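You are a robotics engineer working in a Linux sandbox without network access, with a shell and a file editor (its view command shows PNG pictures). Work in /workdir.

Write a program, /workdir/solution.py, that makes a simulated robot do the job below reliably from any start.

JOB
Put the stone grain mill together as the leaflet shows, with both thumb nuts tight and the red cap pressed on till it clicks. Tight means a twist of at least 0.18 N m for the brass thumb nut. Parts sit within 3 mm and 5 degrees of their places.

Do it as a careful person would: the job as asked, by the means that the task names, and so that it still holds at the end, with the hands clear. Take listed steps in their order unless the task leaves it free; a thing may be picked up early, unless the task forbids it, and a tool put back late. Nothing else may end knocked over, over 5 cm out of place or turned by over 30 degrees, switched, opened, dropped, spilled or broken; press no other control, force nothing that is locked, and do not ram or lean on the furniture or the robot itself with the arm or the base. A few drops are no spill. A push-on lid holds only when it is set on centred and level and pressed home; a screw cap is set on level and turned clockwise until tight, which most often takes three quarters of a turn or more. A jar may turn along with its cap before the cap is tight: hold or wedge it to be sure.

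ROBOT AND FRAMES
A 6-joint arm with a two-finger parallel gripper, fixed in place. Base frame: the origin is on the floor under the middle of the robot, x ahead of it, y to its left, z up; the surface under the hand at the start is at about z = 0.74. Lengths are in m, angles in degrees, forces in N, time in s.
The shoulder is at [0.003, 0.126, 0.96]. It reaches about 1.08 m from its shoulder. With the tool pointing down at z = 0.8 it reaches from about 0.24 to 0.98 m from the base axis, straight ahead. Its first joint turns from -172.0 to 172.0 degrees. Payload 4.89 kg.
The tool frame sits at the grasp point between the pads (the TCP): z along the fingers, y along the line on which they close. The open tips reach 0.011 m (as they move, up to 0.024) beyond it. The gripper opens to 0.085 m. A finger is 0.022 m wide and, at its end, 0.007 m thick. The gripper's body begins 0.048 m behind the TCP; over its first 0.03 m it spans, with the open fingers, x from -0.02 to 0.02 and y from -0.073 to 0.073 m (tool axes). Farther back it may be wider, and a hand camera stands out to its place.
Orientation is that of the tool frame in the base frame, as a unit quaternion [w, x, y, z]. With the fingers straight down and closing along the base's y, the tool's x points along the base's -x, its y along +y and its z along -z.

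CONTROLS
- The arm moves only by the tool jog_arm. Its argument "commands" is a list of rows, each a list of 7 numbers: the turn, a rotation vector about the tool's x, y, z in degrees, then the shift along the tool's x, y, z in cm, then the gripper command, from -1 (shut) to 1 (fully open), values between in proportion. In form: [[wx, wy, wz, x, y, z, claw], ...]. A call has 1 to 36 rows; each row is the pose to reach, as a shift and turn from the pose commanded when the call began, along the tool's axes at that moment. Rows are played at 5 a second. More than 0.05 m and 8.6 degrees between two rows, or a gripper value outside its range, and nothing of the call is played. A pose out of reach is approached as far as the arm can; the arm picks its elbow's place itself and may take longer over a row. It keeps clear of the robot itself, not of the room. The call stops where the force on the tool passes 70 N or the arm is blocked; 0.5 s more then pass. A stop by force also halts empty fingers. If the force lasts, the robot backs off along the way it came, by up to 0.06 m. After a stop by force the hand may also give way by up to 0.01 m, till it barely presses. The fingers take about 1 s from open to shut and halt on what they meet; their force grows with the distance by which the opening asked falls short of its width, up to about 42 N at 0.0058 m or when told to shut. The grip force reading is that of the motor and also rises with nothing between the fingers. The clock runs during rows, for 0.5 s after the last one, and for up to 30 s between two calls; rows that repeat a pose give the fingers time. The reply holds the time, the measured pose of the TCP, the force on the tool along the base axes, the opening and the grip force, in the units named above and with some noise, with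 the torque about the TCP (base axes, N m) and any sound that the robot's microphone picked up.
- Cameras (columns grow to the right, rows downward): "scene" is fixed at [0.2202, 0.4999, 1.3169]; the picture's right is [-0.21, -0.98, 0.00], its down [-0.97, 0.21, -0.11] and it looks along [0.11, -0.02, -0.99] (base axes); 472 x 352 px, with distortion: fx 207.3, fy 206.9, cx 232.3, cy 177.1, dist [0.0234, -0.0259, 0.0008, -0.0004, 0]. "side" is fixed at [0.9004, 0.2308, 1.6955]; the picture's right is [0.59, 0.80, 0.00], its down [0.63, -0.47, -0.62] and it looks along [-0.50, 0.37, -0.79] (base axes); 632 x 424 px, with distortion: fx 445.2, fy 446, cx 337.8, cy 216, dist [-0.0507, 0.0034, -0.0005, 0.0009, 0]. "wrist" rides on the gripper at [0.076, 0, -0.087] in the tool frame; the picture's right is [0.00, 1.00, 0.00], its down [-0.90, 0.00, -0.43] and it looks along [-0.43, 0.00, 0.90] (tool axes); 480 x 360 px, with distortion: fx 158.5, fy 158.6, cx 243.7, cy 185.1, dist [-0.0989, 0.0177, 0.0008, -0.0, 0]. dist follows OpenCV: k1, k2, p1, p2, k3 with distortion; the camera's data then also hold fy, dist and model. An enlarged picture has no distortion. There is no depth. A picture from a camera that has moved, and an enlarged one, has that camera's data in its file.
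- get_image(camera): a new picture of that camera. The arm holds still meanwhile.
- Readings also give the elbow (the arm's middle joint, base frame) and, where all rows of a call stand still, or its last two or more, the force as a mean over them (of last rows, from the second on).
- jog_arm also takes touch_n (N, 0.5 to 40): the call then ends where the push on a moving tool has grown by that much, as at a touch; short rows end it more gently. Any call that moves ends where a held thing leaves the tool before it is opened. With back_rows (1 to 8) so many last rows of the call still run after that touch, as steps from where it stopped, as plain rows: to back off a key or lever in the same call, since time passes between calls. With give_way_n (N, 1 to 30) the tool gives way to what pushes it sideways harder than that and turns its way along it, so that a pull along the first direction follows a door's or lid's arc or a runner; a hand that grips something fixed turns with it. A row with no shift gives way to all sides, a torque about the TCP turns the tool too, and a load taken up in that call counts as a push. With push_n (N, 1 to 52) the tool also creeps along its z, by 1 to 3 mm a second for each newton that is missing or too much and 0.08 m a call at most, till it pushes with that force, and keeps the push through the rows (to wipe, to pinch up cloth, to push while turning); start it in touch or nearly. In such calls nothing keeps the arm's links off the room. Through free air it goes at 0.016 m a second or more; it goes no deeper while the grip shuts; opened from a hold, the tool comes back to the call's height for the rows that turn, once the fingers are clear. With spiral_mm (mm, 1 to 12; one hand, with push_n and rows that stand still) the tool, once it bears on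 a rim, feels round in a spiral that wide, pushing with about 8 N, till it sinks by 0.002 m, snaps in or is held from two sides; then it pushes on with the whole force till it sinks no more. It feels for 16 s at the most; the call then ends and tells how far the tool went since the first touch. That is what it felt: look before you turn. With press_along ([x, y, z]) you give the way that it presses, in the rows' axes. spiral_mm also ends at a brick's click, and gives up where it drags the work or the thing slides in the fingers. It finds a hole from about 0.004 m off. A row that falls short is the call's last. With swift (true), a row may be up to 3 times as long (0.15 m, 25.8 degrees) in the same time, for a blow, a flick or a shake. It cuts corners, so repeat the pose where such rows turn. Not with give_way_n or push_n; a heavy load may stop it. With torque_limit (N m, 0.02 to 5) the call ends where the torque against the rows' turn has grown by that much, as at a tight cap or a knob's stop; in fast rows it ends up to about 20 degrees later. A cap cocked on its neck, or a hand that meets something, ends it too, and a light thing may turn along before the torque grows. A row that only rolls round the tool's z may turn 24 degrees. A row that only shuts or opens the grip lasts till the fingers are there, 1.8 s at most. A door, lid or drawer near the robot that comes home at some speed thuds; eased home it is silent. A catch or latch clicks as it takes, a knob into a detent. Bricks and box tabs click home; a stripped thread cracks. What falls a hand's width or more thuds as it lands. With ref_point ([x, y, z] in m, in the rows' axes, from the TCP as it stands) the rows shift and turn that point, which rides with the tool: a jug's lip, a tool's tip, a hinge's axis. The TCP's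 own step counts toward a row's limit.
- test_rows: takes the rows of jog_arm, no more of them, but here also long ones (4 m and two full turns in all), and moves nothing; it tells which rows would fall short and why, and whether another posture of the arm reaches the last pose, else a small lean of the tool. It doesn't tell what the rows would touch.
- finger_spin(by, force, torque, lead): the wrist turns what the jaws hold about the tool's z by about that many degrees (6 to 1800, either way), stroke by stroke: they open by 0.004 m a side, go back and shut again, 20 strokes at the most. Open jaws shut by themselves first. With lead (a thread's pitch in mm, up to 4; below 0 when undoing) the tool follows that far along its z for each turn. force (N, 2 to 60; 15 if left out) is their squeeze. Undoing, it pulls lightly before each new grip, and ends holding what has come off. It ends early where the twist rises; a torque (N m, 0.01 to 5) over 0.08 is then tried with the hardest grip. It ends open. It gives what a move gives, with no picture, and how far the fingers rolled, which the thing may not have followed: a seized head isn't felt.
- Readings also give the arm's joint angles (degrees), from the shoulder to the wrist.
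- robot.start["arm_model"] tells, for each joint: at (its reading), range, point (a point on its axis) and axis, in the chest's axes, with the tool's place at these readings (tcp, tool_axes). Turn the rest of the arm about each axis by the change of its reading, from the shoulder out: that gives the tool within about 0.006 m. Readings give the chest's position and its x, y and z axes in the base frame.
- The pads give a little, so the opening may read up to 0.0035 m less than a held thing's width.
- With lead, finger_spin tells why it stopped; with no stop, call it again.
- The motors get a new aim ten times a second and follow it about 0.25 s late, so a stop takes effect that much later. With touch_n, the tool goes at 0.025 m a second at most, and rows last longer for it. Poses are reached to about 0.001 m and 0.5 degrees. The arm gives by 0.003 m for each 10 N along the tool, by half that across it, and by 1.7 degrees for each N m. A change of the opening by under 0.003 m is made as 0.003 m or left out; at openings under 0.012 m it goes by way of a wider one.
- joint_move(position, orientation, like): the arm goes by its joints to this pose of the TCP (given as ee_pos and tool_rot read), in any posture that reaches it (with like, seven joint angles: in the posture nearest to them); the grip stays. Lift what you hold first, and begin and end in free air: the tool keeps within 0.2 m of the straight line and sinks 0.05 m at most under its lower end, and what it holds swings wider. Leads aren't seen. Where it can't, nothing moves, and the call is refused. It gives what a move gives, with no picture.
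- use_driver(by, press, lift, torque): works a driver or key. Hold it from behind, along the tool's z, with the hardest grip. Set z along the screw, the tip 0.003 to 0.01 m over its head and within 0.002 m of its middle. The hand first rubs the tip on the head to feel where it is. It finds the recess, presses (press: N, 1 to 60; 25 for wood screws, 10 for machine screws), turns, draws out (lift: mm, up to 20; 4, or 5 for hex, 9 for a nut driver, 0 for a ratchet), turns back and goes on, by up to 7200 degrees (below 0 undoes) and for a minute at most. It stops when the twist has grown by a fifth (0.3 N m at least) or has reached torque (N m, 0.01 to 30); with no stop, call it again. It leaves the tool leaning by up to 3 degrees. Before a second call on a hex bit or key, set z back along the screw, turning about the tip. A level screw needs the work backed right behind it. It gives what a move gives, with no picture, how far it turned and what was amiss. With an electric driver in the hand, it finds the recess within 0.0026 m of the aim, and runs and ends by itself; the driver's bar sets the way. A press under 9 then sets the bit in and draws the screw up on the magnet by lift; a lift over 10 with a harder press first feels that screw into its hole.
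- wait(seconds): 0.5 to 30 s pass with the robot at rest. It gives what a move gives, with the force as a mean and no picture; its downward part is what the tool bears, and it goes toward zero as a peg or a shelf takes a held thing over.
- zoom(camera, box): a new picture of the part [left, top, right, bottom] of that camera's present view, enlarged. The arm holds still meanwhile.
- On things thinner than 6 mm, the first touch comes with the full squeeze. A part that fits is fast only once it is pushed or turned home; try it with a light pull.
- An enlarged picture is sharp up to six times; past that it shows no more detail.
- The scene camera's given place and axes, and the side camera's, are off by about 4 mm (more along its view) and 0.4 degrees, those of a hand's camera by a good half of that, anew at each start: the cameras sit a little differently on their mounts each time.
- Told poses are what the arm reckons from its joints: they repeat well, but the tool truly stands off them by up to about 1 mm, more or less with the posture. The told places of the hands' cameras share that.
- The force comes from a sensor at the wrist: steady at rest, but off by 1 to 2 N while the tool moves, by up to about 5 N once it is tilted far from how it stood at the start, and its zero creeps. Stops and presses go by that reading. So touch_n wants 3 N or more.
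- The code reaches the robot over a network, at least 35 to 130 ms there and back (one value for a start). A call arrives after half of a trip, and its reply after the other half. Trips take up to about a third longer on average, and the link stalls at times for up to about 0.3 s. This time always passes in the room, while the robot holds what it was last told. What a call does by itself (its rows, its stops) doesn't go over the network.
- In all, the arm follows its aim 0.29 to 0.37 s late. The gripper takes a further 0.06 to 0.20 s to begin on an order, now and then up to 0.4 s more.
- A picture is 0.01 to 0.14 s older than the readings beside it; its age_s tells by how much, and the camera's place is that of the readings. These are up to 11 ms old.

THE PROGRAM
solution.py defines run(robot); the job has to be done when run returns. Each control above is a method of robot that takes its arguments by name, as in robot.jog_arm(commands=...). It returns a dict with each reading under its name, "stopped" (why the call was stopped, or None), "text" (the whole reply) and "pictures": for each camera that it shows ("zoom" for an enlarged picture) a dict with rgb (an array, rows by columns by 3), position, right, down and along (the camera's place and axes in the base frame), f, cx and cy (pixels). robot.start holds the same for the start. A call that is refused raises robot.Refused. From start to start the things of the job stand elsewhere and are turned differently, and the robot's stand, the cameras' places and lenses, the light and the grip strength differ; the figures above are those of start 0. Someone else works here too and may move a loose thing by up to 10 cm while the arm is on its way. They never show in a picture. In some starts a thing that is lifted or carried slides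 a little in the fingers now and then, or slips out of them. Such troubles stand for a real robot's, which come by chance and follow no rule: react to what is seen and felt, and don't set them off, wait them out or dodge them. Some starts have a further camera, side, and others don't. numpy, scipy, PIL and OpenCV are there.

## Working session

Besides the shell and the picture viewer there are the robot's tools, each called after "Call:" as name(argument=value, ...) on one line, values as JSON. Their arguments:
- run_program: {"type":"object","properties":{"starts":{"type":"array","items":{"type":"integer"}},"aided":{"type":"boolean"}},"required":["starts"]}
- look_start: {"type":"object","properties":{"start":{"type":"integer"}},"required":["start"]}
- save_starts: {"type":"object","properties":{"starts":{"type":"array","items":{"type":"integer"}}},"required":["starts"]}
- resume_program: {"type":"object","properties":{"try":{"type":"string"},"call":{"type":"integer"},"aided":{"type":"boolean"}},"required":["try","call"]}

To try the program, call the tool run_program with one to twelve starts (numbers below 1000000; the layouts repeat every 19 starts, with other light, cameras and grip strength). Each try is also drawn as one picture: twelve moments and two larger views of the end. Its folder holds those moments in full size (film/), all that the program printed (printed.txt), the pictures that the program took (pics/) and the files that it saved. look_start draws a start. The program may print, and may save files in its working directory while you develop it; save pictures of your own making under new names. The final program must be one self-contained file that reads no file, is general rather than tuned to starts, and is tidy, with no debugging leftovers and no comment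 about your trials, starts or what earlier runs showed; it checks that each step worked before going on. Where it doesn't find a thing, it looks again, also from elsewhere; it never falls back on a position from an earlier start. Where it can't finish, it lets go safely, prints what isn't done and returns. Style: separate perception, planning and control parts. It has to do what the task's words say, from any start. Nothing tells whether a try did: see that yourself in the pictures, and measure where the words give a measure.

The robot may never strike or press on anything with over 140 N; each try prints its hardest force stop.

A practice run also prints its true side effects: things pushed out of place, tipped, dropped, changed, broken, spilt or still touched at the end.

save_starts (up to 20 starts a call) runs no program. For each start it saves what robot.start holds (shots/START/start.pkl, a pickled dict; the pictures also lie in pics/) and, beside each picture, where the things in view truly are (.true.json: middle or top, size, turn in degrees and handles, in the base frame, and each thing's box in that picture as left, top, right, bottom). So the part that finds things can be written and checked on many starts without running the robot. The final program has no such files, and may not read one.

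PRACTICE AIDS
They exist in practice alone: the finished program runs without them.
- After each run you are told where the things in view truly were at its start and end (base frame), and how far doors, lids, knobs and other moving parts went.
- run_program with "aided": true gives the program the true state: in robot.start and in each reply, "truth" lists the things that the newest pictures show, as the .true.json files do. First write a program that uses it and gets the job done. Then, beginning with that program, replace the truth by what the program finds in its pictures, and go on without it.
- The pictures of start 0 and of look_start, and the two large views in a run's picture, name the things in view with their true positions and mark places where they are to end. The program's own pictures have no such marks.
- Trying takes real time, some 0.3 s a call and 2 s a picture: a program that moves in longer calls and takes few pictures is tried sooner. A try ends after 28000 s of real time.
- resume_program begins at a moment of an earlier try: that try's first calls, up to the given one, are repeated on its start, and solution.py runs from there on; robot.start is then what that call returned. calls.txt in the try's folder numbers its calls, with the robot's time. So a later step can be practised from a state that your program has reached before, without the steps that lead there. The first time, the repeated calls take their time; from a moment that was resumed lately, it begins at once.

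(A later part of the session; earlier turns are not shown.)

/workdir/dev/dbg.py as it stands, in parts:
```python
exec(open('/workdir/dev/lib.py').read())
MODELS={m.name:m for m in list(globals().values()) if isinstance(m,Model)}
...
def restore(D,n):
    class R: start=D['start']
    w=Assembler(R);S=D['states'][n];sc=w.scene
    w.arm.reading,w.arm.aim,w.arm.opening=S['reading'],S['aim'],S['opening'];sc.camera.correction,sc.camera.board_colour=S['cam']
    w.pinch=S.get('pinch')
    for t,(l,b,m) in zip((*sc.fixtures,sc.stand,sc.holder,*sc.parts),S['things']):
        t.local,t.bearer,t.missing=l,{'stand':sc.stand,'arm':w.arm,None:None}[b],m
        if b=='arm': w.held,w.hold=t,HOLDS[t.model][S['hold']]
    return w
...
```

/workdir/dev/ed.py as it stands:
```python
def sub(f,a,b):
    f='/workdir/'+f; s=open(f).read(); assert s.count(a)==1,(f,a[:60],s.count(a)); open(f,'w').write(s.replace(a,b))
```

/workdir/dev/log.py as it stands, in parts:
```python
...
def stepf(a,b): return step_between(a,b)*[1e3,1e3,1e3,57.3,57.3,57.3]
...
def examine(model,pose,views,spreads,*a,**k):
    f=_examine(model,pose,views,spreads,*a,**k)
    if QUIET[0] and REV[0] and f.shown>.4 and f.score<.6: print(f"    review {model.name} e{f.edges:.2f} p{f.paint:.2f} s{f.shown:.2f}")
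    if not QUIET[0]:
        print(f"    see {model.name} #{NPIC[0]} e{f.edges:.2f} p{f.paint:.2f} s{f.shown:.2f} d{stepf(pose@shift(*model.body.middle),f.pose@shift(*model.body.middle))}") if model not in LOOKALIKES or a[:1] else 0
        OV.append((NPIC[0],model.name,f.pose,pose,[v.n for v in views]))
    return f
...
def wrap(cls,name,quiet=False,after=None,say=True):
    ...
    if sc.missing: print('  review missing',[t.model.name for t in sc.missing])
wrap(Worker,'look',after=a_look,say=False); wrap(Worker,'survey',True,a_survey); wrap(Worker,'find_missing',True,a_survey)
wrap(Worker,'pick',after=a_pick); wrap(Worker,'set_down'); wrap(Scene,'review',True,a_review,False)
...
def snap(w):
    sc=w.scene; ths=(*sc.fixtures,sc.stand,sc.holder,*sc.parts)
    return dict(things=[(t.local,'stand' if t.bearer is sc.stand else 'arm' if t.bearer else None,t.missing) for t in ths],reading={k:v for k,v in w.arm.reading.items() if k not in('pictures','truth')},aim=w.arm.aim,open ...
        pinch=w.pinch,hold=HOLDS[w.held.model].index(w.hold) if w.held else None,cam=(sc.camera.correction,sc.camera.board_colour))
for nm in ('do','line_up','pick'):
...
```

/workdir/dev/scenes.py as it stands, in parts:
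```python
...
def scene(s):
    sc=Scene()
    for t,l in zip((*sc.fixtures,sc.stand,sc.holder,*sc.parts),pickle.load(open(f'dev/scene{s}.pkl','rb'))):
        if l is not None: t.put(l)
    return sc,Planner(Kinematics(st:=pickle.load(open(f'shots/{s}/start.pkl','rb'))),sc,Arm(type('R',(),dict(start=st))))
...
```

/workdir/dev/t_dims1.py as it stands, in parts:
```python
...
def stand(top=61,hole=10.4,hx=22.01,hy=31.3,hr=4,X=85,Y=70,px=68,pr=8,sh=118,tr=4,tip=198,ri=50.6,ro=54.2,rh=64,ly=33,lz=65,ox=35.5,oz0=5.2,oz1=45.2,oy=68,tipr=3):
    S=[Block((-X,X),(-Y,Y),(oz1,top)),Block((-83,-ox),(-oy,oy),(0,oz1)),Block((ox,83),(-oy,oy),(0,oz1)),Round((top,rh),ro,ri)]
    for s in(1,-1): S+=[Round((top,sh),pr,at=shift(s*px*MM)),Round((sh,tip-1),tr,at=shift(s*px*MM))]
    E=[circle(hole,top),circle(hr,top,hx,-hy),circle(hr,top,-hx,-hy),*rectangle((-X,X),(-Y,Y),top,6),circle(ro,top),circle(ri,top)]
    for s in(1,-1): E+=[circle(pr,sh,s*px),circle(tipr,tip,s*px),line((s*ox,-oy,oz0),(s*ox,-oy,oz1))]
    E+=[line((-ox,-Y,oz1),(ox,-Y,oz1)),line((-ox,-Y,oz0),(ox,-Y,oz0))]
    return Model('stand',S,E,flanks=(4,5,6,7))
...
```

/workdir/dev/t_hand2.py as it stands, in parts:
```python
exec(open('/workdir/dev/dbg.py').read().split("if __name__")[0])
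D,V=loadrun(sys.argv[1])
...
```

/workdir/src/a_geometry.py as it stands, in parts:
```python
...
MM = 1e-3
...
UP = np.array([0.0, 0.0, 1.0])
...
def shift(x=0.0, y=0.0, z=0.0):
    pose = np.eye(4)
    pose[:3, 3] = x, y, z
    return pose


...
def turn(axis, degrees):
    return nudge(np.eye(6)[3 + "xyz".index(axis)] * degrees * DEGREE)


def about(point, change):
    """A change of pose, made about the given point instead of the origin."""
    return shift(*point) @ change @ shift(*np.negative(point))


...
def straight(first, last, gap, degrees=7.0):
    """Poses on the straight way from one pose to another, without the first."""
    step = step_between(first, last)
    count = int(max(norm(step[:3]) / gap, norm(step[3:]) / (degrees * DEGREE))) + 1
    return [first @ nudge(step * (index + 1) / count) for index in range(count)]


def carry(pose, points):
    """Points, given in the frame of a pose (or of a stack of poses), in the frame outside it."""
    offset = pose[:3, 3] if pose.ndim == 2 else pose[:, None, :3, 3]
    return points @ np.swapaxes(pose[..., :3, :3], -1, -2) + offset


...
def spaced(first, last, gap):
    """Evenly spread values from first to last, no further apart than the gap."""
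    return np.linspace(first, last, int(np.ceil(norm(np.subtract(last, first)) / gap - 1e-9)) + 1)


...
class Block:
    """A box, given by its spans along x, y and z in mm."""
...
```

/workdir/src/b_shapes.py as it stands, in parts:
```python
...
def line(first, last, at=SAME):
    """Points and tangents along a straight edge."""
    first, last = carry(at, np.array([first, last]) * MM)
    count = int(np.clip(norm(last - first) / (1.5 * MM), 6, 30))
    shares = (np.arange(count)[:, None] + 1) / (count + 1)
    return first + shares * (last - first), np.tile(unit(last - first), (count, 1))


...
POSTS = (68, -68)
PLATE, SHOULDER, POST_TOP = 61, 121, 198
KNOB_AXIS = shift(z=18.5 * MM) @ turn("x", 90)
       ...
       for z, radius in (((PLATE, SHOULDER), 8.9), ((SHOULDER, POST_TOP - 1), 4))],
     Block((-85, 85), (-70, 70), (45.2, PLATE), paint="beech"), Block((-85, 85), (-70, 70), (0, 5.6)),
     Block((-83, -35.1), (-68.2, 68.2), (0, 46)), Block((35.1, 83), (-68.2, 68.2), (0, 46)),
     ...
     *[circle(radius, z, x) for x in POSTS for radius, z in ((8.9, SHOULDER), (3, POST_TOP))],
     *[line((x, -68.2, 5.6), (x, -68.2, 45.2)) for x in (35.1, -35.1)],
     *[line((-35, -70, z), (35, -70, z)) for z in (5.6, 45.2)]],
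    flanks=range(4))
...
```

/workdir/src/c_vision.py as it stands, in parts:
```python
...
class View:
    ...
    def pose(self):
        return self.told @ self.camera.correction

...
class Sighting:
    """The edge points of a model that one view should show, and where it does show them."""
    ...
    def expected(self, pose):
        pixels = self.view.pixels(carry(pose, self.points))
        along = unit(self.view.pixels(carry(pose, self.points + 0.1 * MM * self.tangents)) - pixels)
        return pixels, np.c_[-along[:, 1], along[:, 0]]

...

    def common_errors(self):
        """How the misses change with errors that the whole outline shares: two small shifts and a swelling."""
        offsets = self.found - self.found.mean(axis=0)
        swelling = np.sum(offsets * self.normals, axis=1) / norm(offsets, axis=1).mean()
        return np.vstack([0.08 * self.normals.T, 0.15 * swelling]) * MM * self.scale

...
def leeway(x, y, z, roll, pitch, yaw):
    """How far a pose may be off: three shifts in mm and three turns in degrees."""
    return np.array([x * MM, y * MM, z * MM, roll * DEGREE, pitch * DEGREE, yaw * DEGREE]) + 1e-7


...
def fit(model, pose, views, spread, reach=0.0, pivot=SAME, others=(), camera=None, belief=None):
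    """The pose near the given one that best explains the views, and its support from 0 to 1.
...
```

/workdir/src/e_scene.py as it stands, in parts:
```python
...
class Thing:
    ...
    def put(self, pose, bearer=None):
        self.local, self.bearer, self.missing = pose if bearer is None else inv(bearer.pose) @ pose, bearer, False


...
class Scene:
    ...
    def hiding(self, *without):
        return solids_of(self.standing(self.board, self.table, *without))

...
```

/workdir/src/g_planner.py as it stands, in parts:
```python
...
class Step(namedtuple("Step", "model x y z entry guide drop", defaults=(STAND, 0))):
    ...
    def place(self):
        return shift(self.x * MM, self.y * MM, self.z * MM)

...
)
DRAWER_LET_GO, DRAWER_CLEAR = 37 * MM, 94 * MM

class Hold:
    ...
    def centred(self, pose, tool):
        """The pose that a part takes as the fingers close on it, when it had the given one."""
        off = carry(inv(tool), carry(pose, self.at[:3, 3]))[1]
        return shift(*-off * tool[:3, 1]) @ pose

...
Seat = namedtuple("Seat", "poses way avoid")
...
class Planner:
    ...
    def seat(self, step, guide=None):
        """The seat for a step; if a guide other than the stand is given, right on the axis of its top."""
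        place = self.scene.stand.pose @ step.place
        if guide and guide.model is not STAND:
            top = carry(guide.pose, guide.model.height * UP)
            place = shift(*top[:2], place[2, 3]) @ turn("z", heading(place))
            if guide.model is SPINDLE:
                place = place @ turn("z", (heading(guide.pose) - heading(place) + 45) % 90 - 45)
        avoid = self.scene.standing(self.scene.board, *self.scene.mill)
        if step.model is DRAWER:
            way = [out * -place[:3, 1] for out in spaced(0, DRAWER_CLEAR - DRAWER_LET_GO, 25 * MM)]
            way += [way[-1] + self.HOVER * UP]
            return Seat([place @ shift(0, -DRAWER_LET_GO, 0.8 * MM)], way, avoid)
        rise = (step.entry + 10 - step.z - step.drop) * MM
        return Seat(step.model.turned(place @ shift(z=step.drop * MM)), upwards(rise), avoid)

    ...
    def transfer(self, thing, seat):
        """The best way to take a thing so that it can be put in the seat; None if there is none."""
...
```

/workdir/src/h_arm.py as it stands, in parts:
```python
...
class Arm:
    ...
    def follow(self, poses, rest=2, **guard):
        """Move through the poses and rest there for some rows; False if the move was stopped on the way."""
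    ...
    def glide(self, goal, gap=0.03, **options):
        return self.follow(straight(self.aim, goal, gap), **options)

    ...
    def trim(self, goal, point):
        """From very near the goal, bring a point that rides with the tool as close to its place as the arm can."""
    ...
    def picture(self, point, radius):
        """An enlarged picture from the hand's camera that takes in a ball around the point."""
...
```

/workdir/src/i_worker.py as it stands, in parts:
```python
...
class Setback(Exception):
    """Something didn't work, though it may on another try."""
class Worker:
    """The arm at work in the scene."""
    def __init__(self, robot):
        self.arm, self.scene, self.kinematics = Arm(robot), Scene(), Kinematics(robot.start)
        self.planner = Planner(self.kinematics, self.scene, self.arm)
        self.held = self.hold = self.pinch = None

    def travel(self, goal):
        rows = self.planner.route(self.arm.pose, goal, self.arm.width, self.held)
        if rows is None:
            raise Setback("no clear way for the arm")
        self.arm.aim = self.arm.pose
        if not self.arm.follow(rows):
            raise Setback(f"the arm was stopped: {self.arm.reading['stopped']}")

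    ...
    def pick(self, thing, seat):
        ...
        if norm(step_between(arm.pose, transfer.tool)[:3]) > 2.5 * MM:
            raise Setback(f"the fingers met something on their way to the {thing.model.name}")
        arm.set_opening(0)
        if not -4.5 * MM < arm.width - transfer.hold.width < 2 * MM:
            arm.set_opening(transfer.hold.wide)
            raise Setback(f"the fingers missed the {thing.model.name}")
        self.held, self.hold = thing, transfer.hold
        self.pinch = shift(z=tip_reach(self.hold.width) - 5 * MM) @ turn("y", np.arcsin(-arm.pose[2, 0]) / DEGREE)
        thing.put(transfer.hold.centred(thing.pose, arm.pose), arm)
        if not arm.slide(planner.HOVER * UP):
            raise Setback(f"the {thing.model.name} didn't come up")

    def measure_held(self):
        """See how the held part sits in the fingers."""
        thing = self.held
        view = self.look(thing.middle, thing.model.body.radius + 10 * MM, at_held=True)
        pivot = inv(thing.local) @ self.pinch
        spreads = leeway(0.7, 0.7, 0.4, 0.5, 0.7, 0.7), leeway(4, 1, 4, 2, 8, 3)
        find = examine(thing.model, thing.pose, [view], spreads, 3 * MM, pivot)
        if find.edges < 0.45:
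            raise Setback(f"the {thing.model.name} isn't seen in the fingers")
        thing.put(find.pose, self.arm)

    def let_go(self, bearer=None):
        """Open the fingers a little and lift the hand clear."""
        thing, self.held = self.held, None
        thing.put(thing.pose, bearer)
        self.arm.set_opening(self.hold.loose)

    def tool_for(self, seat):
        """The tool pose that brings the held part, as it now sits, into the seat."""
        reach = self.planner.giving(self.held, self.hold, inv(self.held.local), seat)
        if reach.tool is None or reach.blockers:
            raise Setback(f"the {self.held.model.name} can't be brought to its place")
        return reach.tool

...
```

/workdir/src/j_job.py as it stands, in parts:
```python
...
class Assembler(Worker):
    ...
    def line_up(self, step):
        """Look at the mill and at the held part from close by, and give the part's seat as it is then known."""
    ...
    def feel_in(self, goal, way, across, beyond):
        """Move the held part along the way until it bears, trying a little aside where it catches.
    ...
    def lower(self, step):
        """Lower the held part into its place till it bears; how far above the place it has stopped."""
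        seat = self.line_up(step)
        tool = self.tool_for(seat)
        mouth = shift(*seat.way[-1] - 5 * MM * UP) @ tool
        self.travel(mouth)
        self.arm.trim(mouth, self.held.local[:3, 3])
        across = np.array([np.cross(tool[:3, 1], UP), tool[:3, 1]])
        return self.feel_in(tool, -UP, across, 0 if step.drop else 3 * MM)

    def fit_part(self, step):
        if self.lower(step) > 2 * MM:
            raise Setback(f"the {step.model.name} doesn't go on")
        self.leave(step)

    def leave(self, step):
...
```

View /workdir/m1.png

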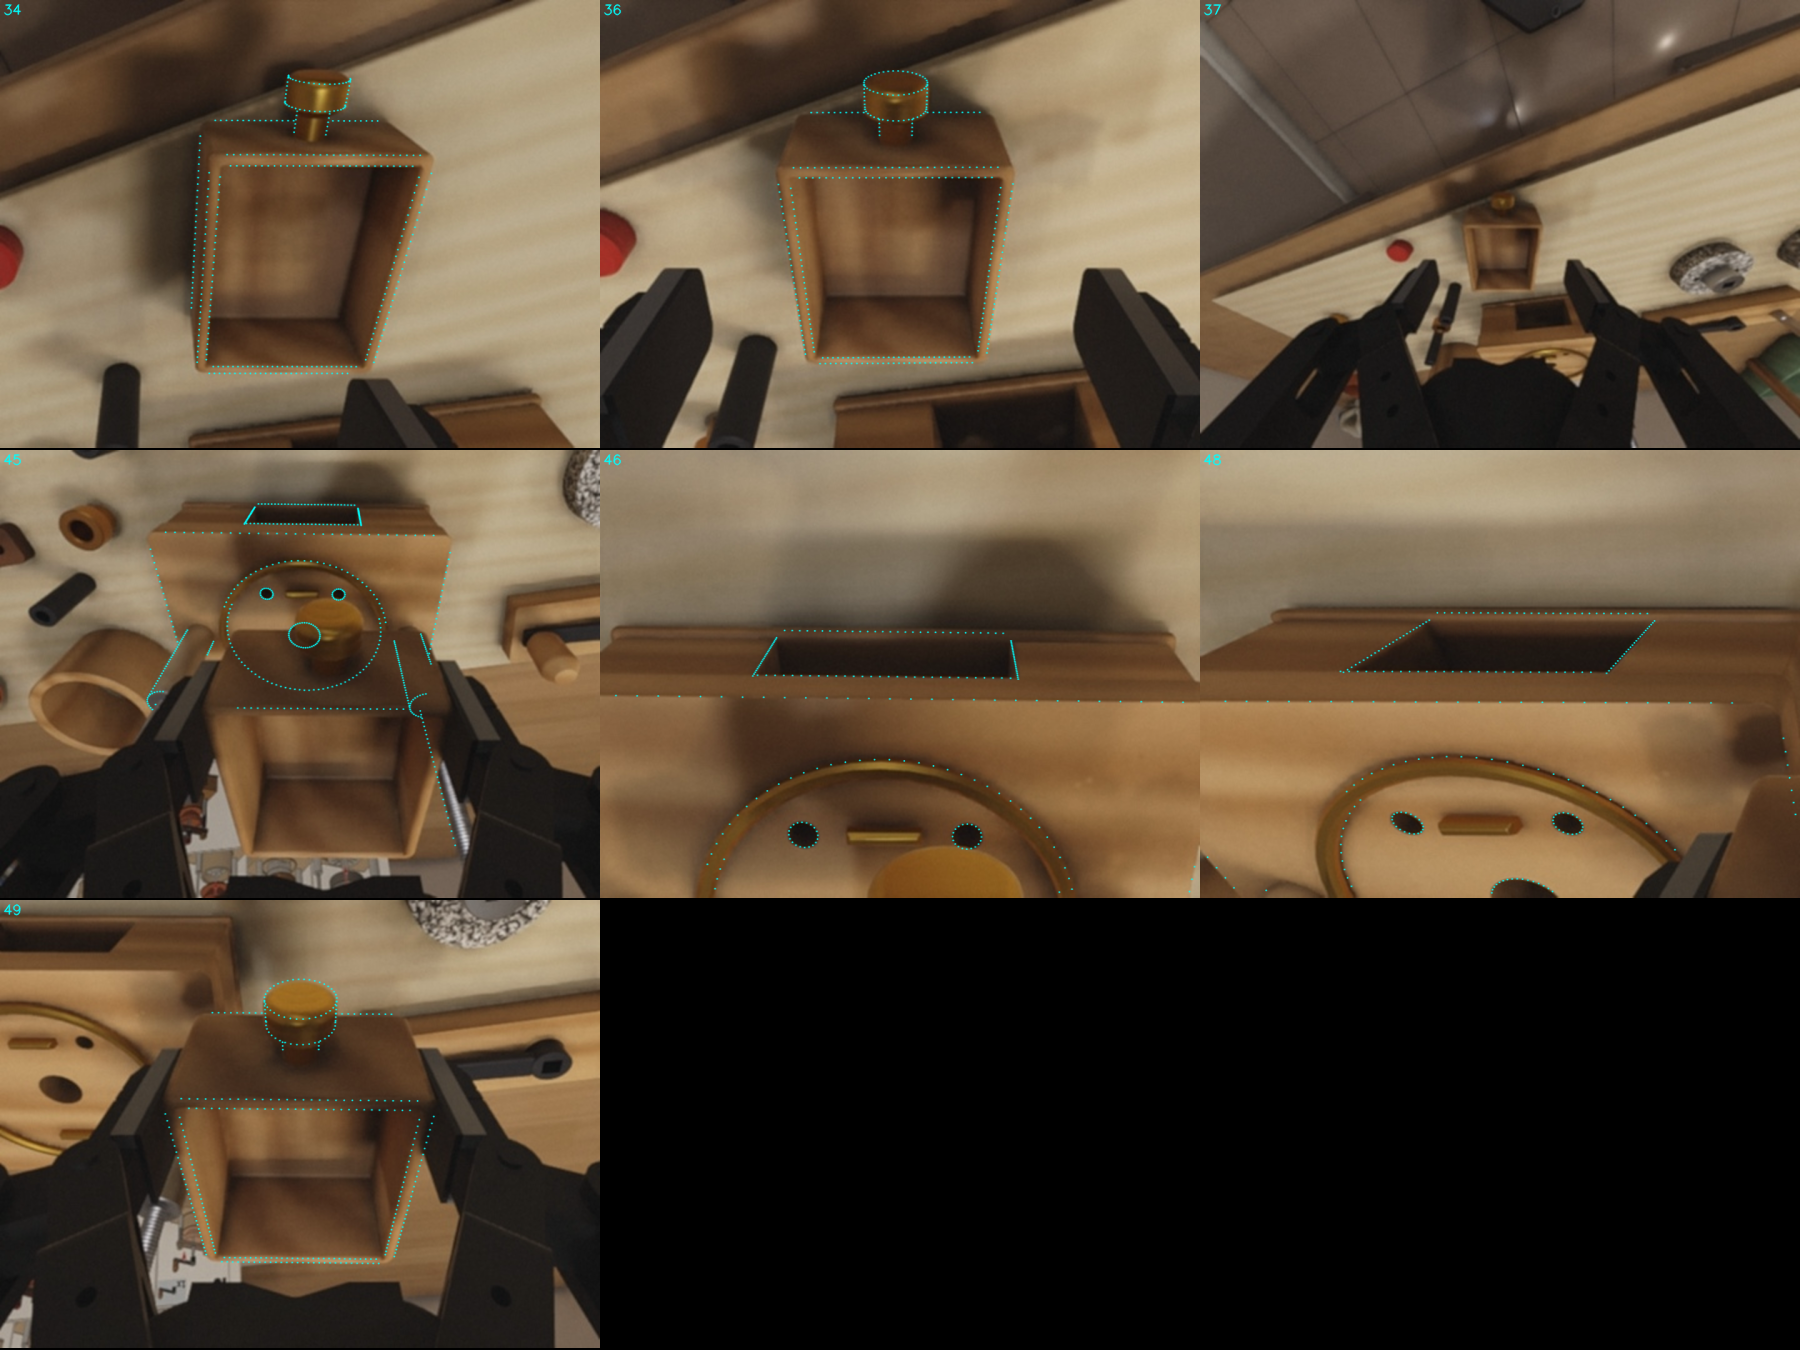

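```bash
cd /workdir && cat > /tmp/e3.py <<'EOF'
import sys; sys.path.insert(0,'/workdir/dev')
from ed import sub
sub('src/b_shapes.py','PLATE, SHOULDER, POST_TOP = 61, 121, 198','PLATE, SHOULDER, POST_TOP = 61.8, 121.8, 198.8')
sub('src/b_shapes.py','Block((-85, 85), (-70, 70), (45.2, PLATE), paint="beech"), Block((-85, 85), (-70, 70), (0, 5.6)),','Block((-85, 85), (-70, 70), (46, PLATE), paint="beech"), Block((-85, 85), (-70, 70), (0, 6.4)),')
sub('src/b_shapes.py','line((x, -68.2, 5.6), (x, -68.2, 45.2))','line((x, -68.2, 6.4), (x, -68.2, 46))')
sub('src/b_shapes.py','for z in (5.6, 45.2)','for z in (6.4, 46)')
sub('src/g_planner.py','DRAWER_LET_GO, DRAWER_CLEAR = 37 * MM, 94 * MM','''# How far from home the flour catcher is let go, and how far out its front is level with the stand's.
DRAWER_LET_GO, DRAWER_MOUTH = 37 * MM, 88.2 * MM


def drawer_entry(home):
    """Poses that bring the flour catcher's front into its narrow opening: one lower corner goes in first,
    is laid on the floor and then against the wall, and the rest is swung in after it."""
    corner = np.array([34, 43.2, 0]) * MM
    stages = ((-2.5, -6, 2.5, 4.5, 4), (-2.5, 3, 2.5, 4.5, 4), (-2.5, 3, -0.8, 4.5, 4), (-2.5, 4.2, -0.8, 0, 4),
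              (1.8, 4.2, -0.5, 0, 4), (1.8, 4.2, -0.5, 0, 0), (0, 10, 0.8, 0, 0), (0, 7, 0.8, 0, 0))
    return [home @ shift(x * MM, y * MM - DRAWER_MOUTH, z * MM) @ about(corner, turn("z", yaw) @ turn("x", pitch))
            for x, y, z, pitch, yaw in stages]
''')
sub('src/g_planner.py','''            way = [out * -place[:3, 1] for out in spaced(0, DRAWER_CLEAR - DRAWER_LET_GO, 25 * MM)]
            way += [way[-1] + self.HOVER * UP]
            return Seat([place @ shift(0, -DRAWER_LET_GO, 0.8 * MM)], way, avoid)
''','''            way = np.array([[0, 0, 0], [0, -25, 0], [7, -48, -6], [-3, -58, 0], [4, -58, -4], [0, -58, 50]]) * MM
            return Seat([place @ shift(0, -DRAWER_LET_GO, 0.8 * MM)], list(way @ place[:3, :3].T), avoid)
''')
sub('src/j_job.py','''        seat = self.line_up(step)
        tool, (side, way) = self.tool_for(seat), self.scene.stand.pose[:3, :2].T
        self.travel(shift(*seat.way[-1]) @ tool)
        arm.glide(shift(*seat.way[-2]) @ tool)
        arm.trim(shift(*seat.way[-2]) @ tool, carry(thing.local, np.array([0, 43, 18]) * MM))
        if self.feel_in(tool, way, np.array([side, UP]), 0) > 2 * MM:
            raise Setback("the flour catcher doesn't go in")
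''','''        seat = self.line_up(step)
        tool, way = self.tool_for(seat), self.scene.stand.pose[:3, 1]
        entry = [pose @ inv(thing.local) for pose in drawer_entry(self.scene.stand.pose @ step.place)]
        self.travel(shift(*seat.way[-1]) @ tool)
        arm.glide(entry[0], touch_n=5)
        arm.trim(entry[0], carry(thing.local, np.array([34, 43, 0]) * MM))
        arm.follow([row for first, last in zip(entry, entry[1:]) for row in straight(first, last, 2 * MM, 2) + [last] * 2])
        print("ENTRY", arm.force, arm.reading["ft_torque"])
        arm.glide(tool, 3 * MM, touch_n=3)
        print("IN", arm.force, arm.reading["ft_torque"], (tool - arm.pose)[:3, 3] @ way)
        if (tool - arm.pose)[:3, 3] @ way > 20 * MM:
            raise Setback("the flour catcher doesn't go in")
''')
sub('src/i_worker.py','''        thing.put(transfer.hold.centred(thing.pose, arm.pose), arm)
''','''        thing.put(transfer.hold.centred(thing.pose, arm.pose), arm)
        self.seen = None
        self.measure_held()
''')
sub('src/i_worker.py','self.pinch = None','self.pinch = self.seen = None')
s=open('/workdir/src/i_worker.py').read()
a=s.index('        spreads = leeway(0.7, 0.7, 0.4'); b=s.index('    def let_go')
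s=s[:a]+'''        others = self.scene.hiding()
        loose = examine(thing.model, thing.pose, [view], [leeway(2, 0.7, 4, 1, 5, 1)], 6 * MM, pivot, others)
        if not loose.edges > 0.4:
            raise Setback(f"the {thing.model.name} isn't seen in the fingers")
        seen = inv(self.arm.pose) @ loose.pose
        if self.seen is not None:
            moved = Sighting(view, thing.model, loose.pose).apart(loose.pose, self.arm.pose @ self.seen)
            print("SLIDE %.2f" % (moved * 1e3), stepf(self.pinch, seen @ inv(self.seen) @ self.pinch))
            if moved > 0.4 * MM:
                thing.local = seen @ inv(self.seen) @ thing.local
        self.seen = seen
        thing.put(fit(thing.model, thing.pose, [view], leeway(0.7, 0.7, 0.3, 0.4, 0.5, 0.7), 2 * MM, pivot, others)[0], self.arm)

'''+s[b:]
open('/workdir/src/i_worker.py','w').write(s)
sub('src/c_vision.py','''    def common_errors(self):''','''    def apart(self, first, second):
        """How far apart, in metres, the outlines of two poses lie in the picture."""
        pixels, normals = self.expected(first)
        return np.sqrt(np.mean(np.sum((self.expected(second)[0] - pixels) * normals, axis=1) ** 2)) / self.scale

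    def common_errors(self):''')
sub('dev/log.py',"pinch=w.pinch,","pinch=w.pinch,seen=w.seen,")
sub('dev/dbg.py',"w.pinch=S.get('pinch')","w.pinch=S.get('pinch');w.seen=S.get('seen')")
sub('dev/log.py',"wrap(Worker,'look'","""_mh=Worker.measure_held
def mh(w):
    l=w.held.local; _mh(w); print('    in hand d',stepf(w.pinch,w.held.local@inv(l)@w.pinch))
Worker.measure_held=mh
wrap(Worker,'look'""")
EOF
python3 /tmp/e3.py; dev/build.sh dev/log.py
```

```text
1921 solution.py
```

Call:
run_program(starts=[3,7], aided=true)

```text
start 3: the program ran to its end; ended at 583 s after 290 calls; force stops 0; side effects: gm casing is still touched; picture: runs/021_start3/film.png
truly, at the start (base frame, m): beech mill stand middle [0.311, 0.711, 0.851], turned -10.0 degrees; bronze bush middle [0.445, 0.63, 0.765], turned -144.0 degrees; flat-sided bed stone middle [-0.025, 0.655, 0.762], turned 0.0 degrees; steel spindle middle [-0.008, 0.77, 0.84], turned 0.0 degrees; white spacer ring middle [-0.029, 0.551, 0.756], turned -55.0 degrees; round runner stone middle [0.09, 0.655, 0.768], turned 0.0 degrees; beech casing middle [0.495, 0.768, 0.781], turned -9.0 degrees; copper hopper middle [0.665, 0.745, 0.778], turned 0.0 degrees; dark bridge bar middle [0.59, 0.635, 0.758], turned 0.0 degrees; black crank middle [0.094, 0.77, 0.789], turned 0.0 degrees; flour catcher middle [0.308, 0.522, 0.77], turned -21.0 degrees; black sleeve middle [0.399, 0.58, 0.777], turned -177.0 degrees; black sleeve middle [0.485, 0.675, 0.777], turned -89.0 degrees; brass thumb nut middle [0.611, 0.581, 0.759], turned 21.0 degrees; brass thumb nut middle [0.514, 0.589, 0.759], turned -146.0 degrees; red spindle cap middle [0.421, 0.498, 0.759], turned -34.0 degrees
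truly, at the end (base frame, m): beech mill stand middle [0.311, 0.711, 0.851], turned -10.0 degrees; bronze bush middle [0.312, 0.711, 0.813], turned -159.0 degrees; flat-sided bed stone middle [0.311, 0.71, 0.824], turned -10.0 degrees; steel spindle middle [0.312, 0.711, 0.89], turned -10.0 degrees; white spacer ring middle [0.312, 0.711, 0.83], turned 134.0 degrees; round runner stone middle [0.312, 0.711, 0.851], turned 170.0 degrees; beech casing middle [0.494, 0.769, 0.782], turned -7.0 degrees; copper hopper middle [0.665, 0.745, 0.778], turned 0.0 degrees; dark bridge bar middle [0.59, 0.635, 0.758], turned 0.0 degrees; black crank middle [0.094, 0.77, 0.789], turned 0.0 degrees; flour catcher middle [0.306, 0.679, 0.778], turned -10.0 degrees; black sleeve middle [0.399, 0.58, 0.777], turned -177.0 degrees; black sleeve middle [0.485, 0.675, 0.777], turned -89.0 degrees; brass thumb nut middle [0.611, 0.581, 0.759], turned 21.0 degrees; brass thumb nut middle [0.514, 0.589, 0.759], turned -146.0 degrees; red spindle cap middle [0.421, 0.498, 0.759], turned -34.0 degrees
.711, 0.851] -10.0
  TRUE white spacer ring [ 1.   0.2 78. ] foot 74 yaw 144.0 tilt 0 | stand [0.311, 0.711, 0.851] -10.0
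do ['runner stone'] #222 t=442
pick ['runner stone'] #222 t=442
    see runner stone #228 e0.66 p0.56 s0.95 d[-0.14  0.72  0.7  -0.51  0.03 -0.11]
!!! SETBACK the fingers missed the runner stone #236
find_missing [] #237 t=474
  cam [ 2.49  0.33  5.1  -0.25  0.25 -0.11] stand [311.61 709.93 751.73] yaw -10.3 tilt 0.1 missing []
pick ['runner stone'] #237 t=474
    review runner stone e0.12 p0.28 s0.95
  review missing ['runner stone']
    see runner stone #243 e0.12 p0.22 s0.95 d[-0.22 -1.59  0.13 -0.05  0.03 -1.1 ]
!!! SETBACK things aren't where they were #243
find_missing [] #244 t=484
  cam [ 2.49  0.33  5.1  -0.25  0.25 -0.11] stand [311.61 709.93 751.73] yaw -10.3 tilt 0.1 missing []
pick ['runner stone'] #250 t=494
    see runner stone #255 e0.68 p0.58 s0.95 d[-0.15  0.58  0.83 -0.34  0.05  0.25]
    see runner stone #263 e0.70 p0.52 s0.47 d[-0.3  -0.11 -1.48 -0.99  0.99  0.13]
    in hand d [-0.12  0.05  0.14 -0.23  0.15 -0.07]
  held runner stone w 30.0 lean 32 F [ 0.63  0.13 -3.72]
    see stand #270 e0.64 p0.55 s0.77 d[-0.24  0.28  0.78 -0.06 -0.03  0.08]
    see spindle #270 e0.60 p0.89 s0.47 d[-1.19  0.04 -0.6  -0.27 -0.28  4.46]
    see runner stone #271 e0.70 p0.56 s0.47 d[ 0.05  0.54 -1.42  1.41 -0.25  0.01]
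SLIDE 0.52 [-0.12  0.05  0.29  1.01 -2.25  0.05]
    in hand d [-0.08  0.03  0.49  1.01 -0.83  0.06]
  trim err [-0.16  0.05  0.28] [ 0.09  0.11 -0.02]
  LOWER runner stone gap -1.3 in stand [ 0.4   0.56 81.7 ] yaw -179.9 tilt 0.4 F [-0.46 -1.32  0.48]
  TRUE steel spindle [  1.    0.2 138. ] foot 54 yaw 0.0 tilt 0 | stand [0.311, 0.711, 0.851] -10.0
  TRUE round runner stone [ 1.   0.2 99. ] foot 83 yaw 180.0 tilt 0 | stand [0.311, 0.711, 0.851] -10.0
do ['casing'] #278 t=557
pick ['casing'] #278 t=557
    see casing #284 e0.70 p0.65 s0.52 d[ 0.29 -0.03 -0.85 -0.04  0.38 -0.01]
    see casing #290 e0.11 p0.25 s0.16 d[-1.6  -4.62 -1.6  -1.48  0.37 -0.16]
!!! SETBACK the casing isn't seen in the fingers #290
Traceback (most recent call last):
  File "solution.py", line 1894, in mh
    l=w.held.local; _mh(w); print('    in hand d',stepf(w.pinch,w.held.local@inv(l)@w.pinch))
                    ~~~^^^
  File "solution.py", line 1631, in measure_held
    raise Setback(f"the {thing.model.name} isn't seen in the fingers")
<run_path>.Setback: the casing isn't seen in the fingers
END real 399 s, cpu 55, sim 583 s, calls 290

start 7: the program ran to its end; ended at 514 s after 250 calls; force stops 0; side effects: gm runner is still touched; picture: runs/021_start7/film.png
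truly, at the start (base frame, m): beech mill stand middle [0.282, 0.584, 0.851], turned -172.0 degrees; bronze bush middle [0.266, 0.353, 0.765], turned 30.0 degrees; flat-sided bed stone middle [0.058, 0.327, 0.762], turned -163.0 degrees; steel spindle middle [-0.008, 0.57, 0.84], turned 0.0 degrees; white spacer ring middle [-0.025, 0.351, 0.756], turned 173.0 degrees; round runner stone middle [0.09, 0.455, 0.768], turned 0.0 degrees; beech casing middle [0.488, 0.55, 0.781], turned -179.0 degrees; copper hopper middle [0.614, 0.57, 0.778], turned -178.0 degrees; dark bridge bar middle [0.642, 0.368, 0.758], turned 80.0 degrees; black crank middle [0.094, 0.57, 0.789], turned 0.0 degrees; flour catcher middle [0.185, 0.345, 0.77], turned 0.0 degrees; black sleeve middle [0.573, 0.304, 0.777], turned 178.0 degrees; black sleeve middle [0.312, 0.401, 0.777], turned -127.0 degrees; brass thumb nut middle [0.361, 0.317, 0.759], turned -92.0 degrees; brass thumb nut middle [0.712, 0.427, 0.759], turned -35.0 degrees; red spindle cap middle [0.456, 0.464, 0.759], turned 82.0 degrees
truly, at the end (base frame, m): beech mill stand middle [0.282, 0.584, 0.851], turned -172.0 degrees; bronze bush middle [0.283, 0.584, 0.813], turned 47.0 degrees; flat-sided bed stone middle [0.283, 0.584, 0.824], turned -172.0 degrees; steel spindle middle [0.284, 0.584, 0.89], turned 9.0 degrees; white spacer ring middle [0.283, 0.584, 0.831], turned -35.0 degrees; round runner stone middle [0.284, 0.583, 0.851], turned 9.0 degrees; beech casing middle [0.488, 0.55, 0.781], turned -179.0 degrees; copper hopper middle [0.614, 0.57, 0.778], turned -178.0 degrees; dark bridge bar middle [0.642, 0.368, 0.758], turned 80.0 degrees; black crank middle [0.094, 0.57, 0.789], turned 0.0 degrees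; flour catcher middle [0.278, 0.616, 0.778], turned -172.0 degrees; black sleeve middle [0.573, 0.304, 0.777], turned 178.0 degrees; black sleeve middle [0.312, 0.401, 0.777], turned -127.0 degrees; brass thumb nut middle [0.361, 0.317, 0.759], turned -92.0 degrees; brass thumb nut middle [0.712, 0.427, 0.759], turned -35.0 degrees; red spindle cap middle [0.456, 0.464, 0.759], turned 82.0 degrees
0.82  0.81  0.21 -0.31  0.02  0.23]
    see runner stone #200 e0.69 p0.35 s0.48 d[-0.36 -0.45 -1.31 -1.07  0.73  0.04]
    in hand d [ 0.3   0.24  0.14  0.07 -0.1  -0.25]
  held runner stone w 30.0 lean 32 F [-1.07 -0.89 -0.01]
    see stand #206 e0.68 p0.69 s0.64 d[ 0.32 -0.7   0.45 -0.03 -0.02  0.02]
    see spindle #206 e0.60 p0.90 s0.44 d[-0.12  0.1  -1.1  -0.03  0.03 -2.04]
    see runner stone #207 e0.69 p0.37 s0.48 d[-0.02 -0.24  1.57 -0.07  0.44 -0.14]
SLIDE 0.50 [ 0.34 -0.03 -2.64  0.36 -1.1  -0.06]
    in hand d [ 0.36 -0.07 -2.61 -0.46 -0.97  0.05]
  trim err [0.49 0.31 0.31] [ 0.02 -0.16 -0.13]
    #214 jog_ar [5] touch at[-0.36  0.52 85.61] F=[-1.5 -1.2  1.6] T=[ 0.41 -0.09  0.16] w=30.0 
    #217 jog_ar [5] touch at[-0.03 -0.03 85.41] F=[-1.8 -1.4  1.2] T=[ 0.39 -0.13  0.18] w=30.0 
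    #220 jog_ar [5] touch at[-0.27  1.11 85.71] F=[-1.4 -0.3  0.9] T=[ 0.28 -0.07  0.14] w=30.0 
    #223 jog_ar [5] touch at[-0.06  0.47 85.41] F=[-1.3 -1.1  1.4] T=[ 0.37 -0.07  0.13] w=30.0 
    #226 jog_ar [5] touch at[-0.3   0.91 85.61] F=[-1.4 -0.7  0.5] T=[ 0.27 -0.06  0.13] w=30.0 
    #229 jog_ar [5] touch at[-0.02 -0.53 85.53] F=[-1.6 -1.6  0.8] T=[ 0.38 -0.11  0.17] w=30.0 
    #232 jog_ar [5] touch at[-0.64  0.93 85.52] F=[-2.2 -0.6  1.3] T=[ 0.37 -0.1   0.18] w=30.0 
    #235 jog_ar [5] touch at[-0.67  0.39 85.53] F=[-2.1 -0.6  0.9] T=[ 0.34 -0.03  0.14] w=30.0 
    #238 jog_ar [5] touch at[-0.27  1.11 85.51] F=[-2.1  0.   0.4] T=[ 0.28 -0.14  0.19] w=30.0 
    #241 jog_ar [5] touch at[-0.42 -0.58 85.41] F=[-1.1 -0.4  0.6] T=[ 0.23 -0.05  0.11] w=30.0 
    #244 jog_ar [5] touch at[-0.14  1.16 85.4 ] F=[-0.7  0.1  1. ] T=[0.31 0.03 0.1 ] w=30.0 
    #247 jog_ar [5] touch at[ 0.92  0.94 85.51] F=[-1.3 -0.7  1.4] T=[ 0.36 -0.07  0.15] w=30.0 
    #250 jog_ar [5] touch at[-0.69  0.88 85.51] F=[-1.9 -0.7  1.1] T=[ 0.31 -0.05  0.15] w=30.0 
  LOWER runner stone gap 2.5 in stand [-0.81  0.89 85.51] yaw -178.8 tilt 0.1 F [-1.9 -0.7  1.1]
!!! SETBACK the runner stone doesn't go on #250
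Traceback (most recent call last):
  File "solution.py", line 1817, in do
    {DRAWER: self.fit_drawer, NUT: self.fit_nut, CAP: self.fit_cap}.get(step.model, self.fit_part)(step)
    ~~~~~~~~~~~~~~~~~~~~~~~~~~~~~~~~~~~~~~~~~~~~~~~~~~~~~~~~~~~~~~~~~~~~~~~~~~~~~~~~~~~~~~~~~~~~~~^^^^^^
  File "solution.py", line 1726, in fit_part
    raise Setback(f"the {step.model.name} doesn't go on")
<run_path>.Setback: the runner stone doesn't go on
END real 396 s, cpu 46, sim 514 s, calls 250
```

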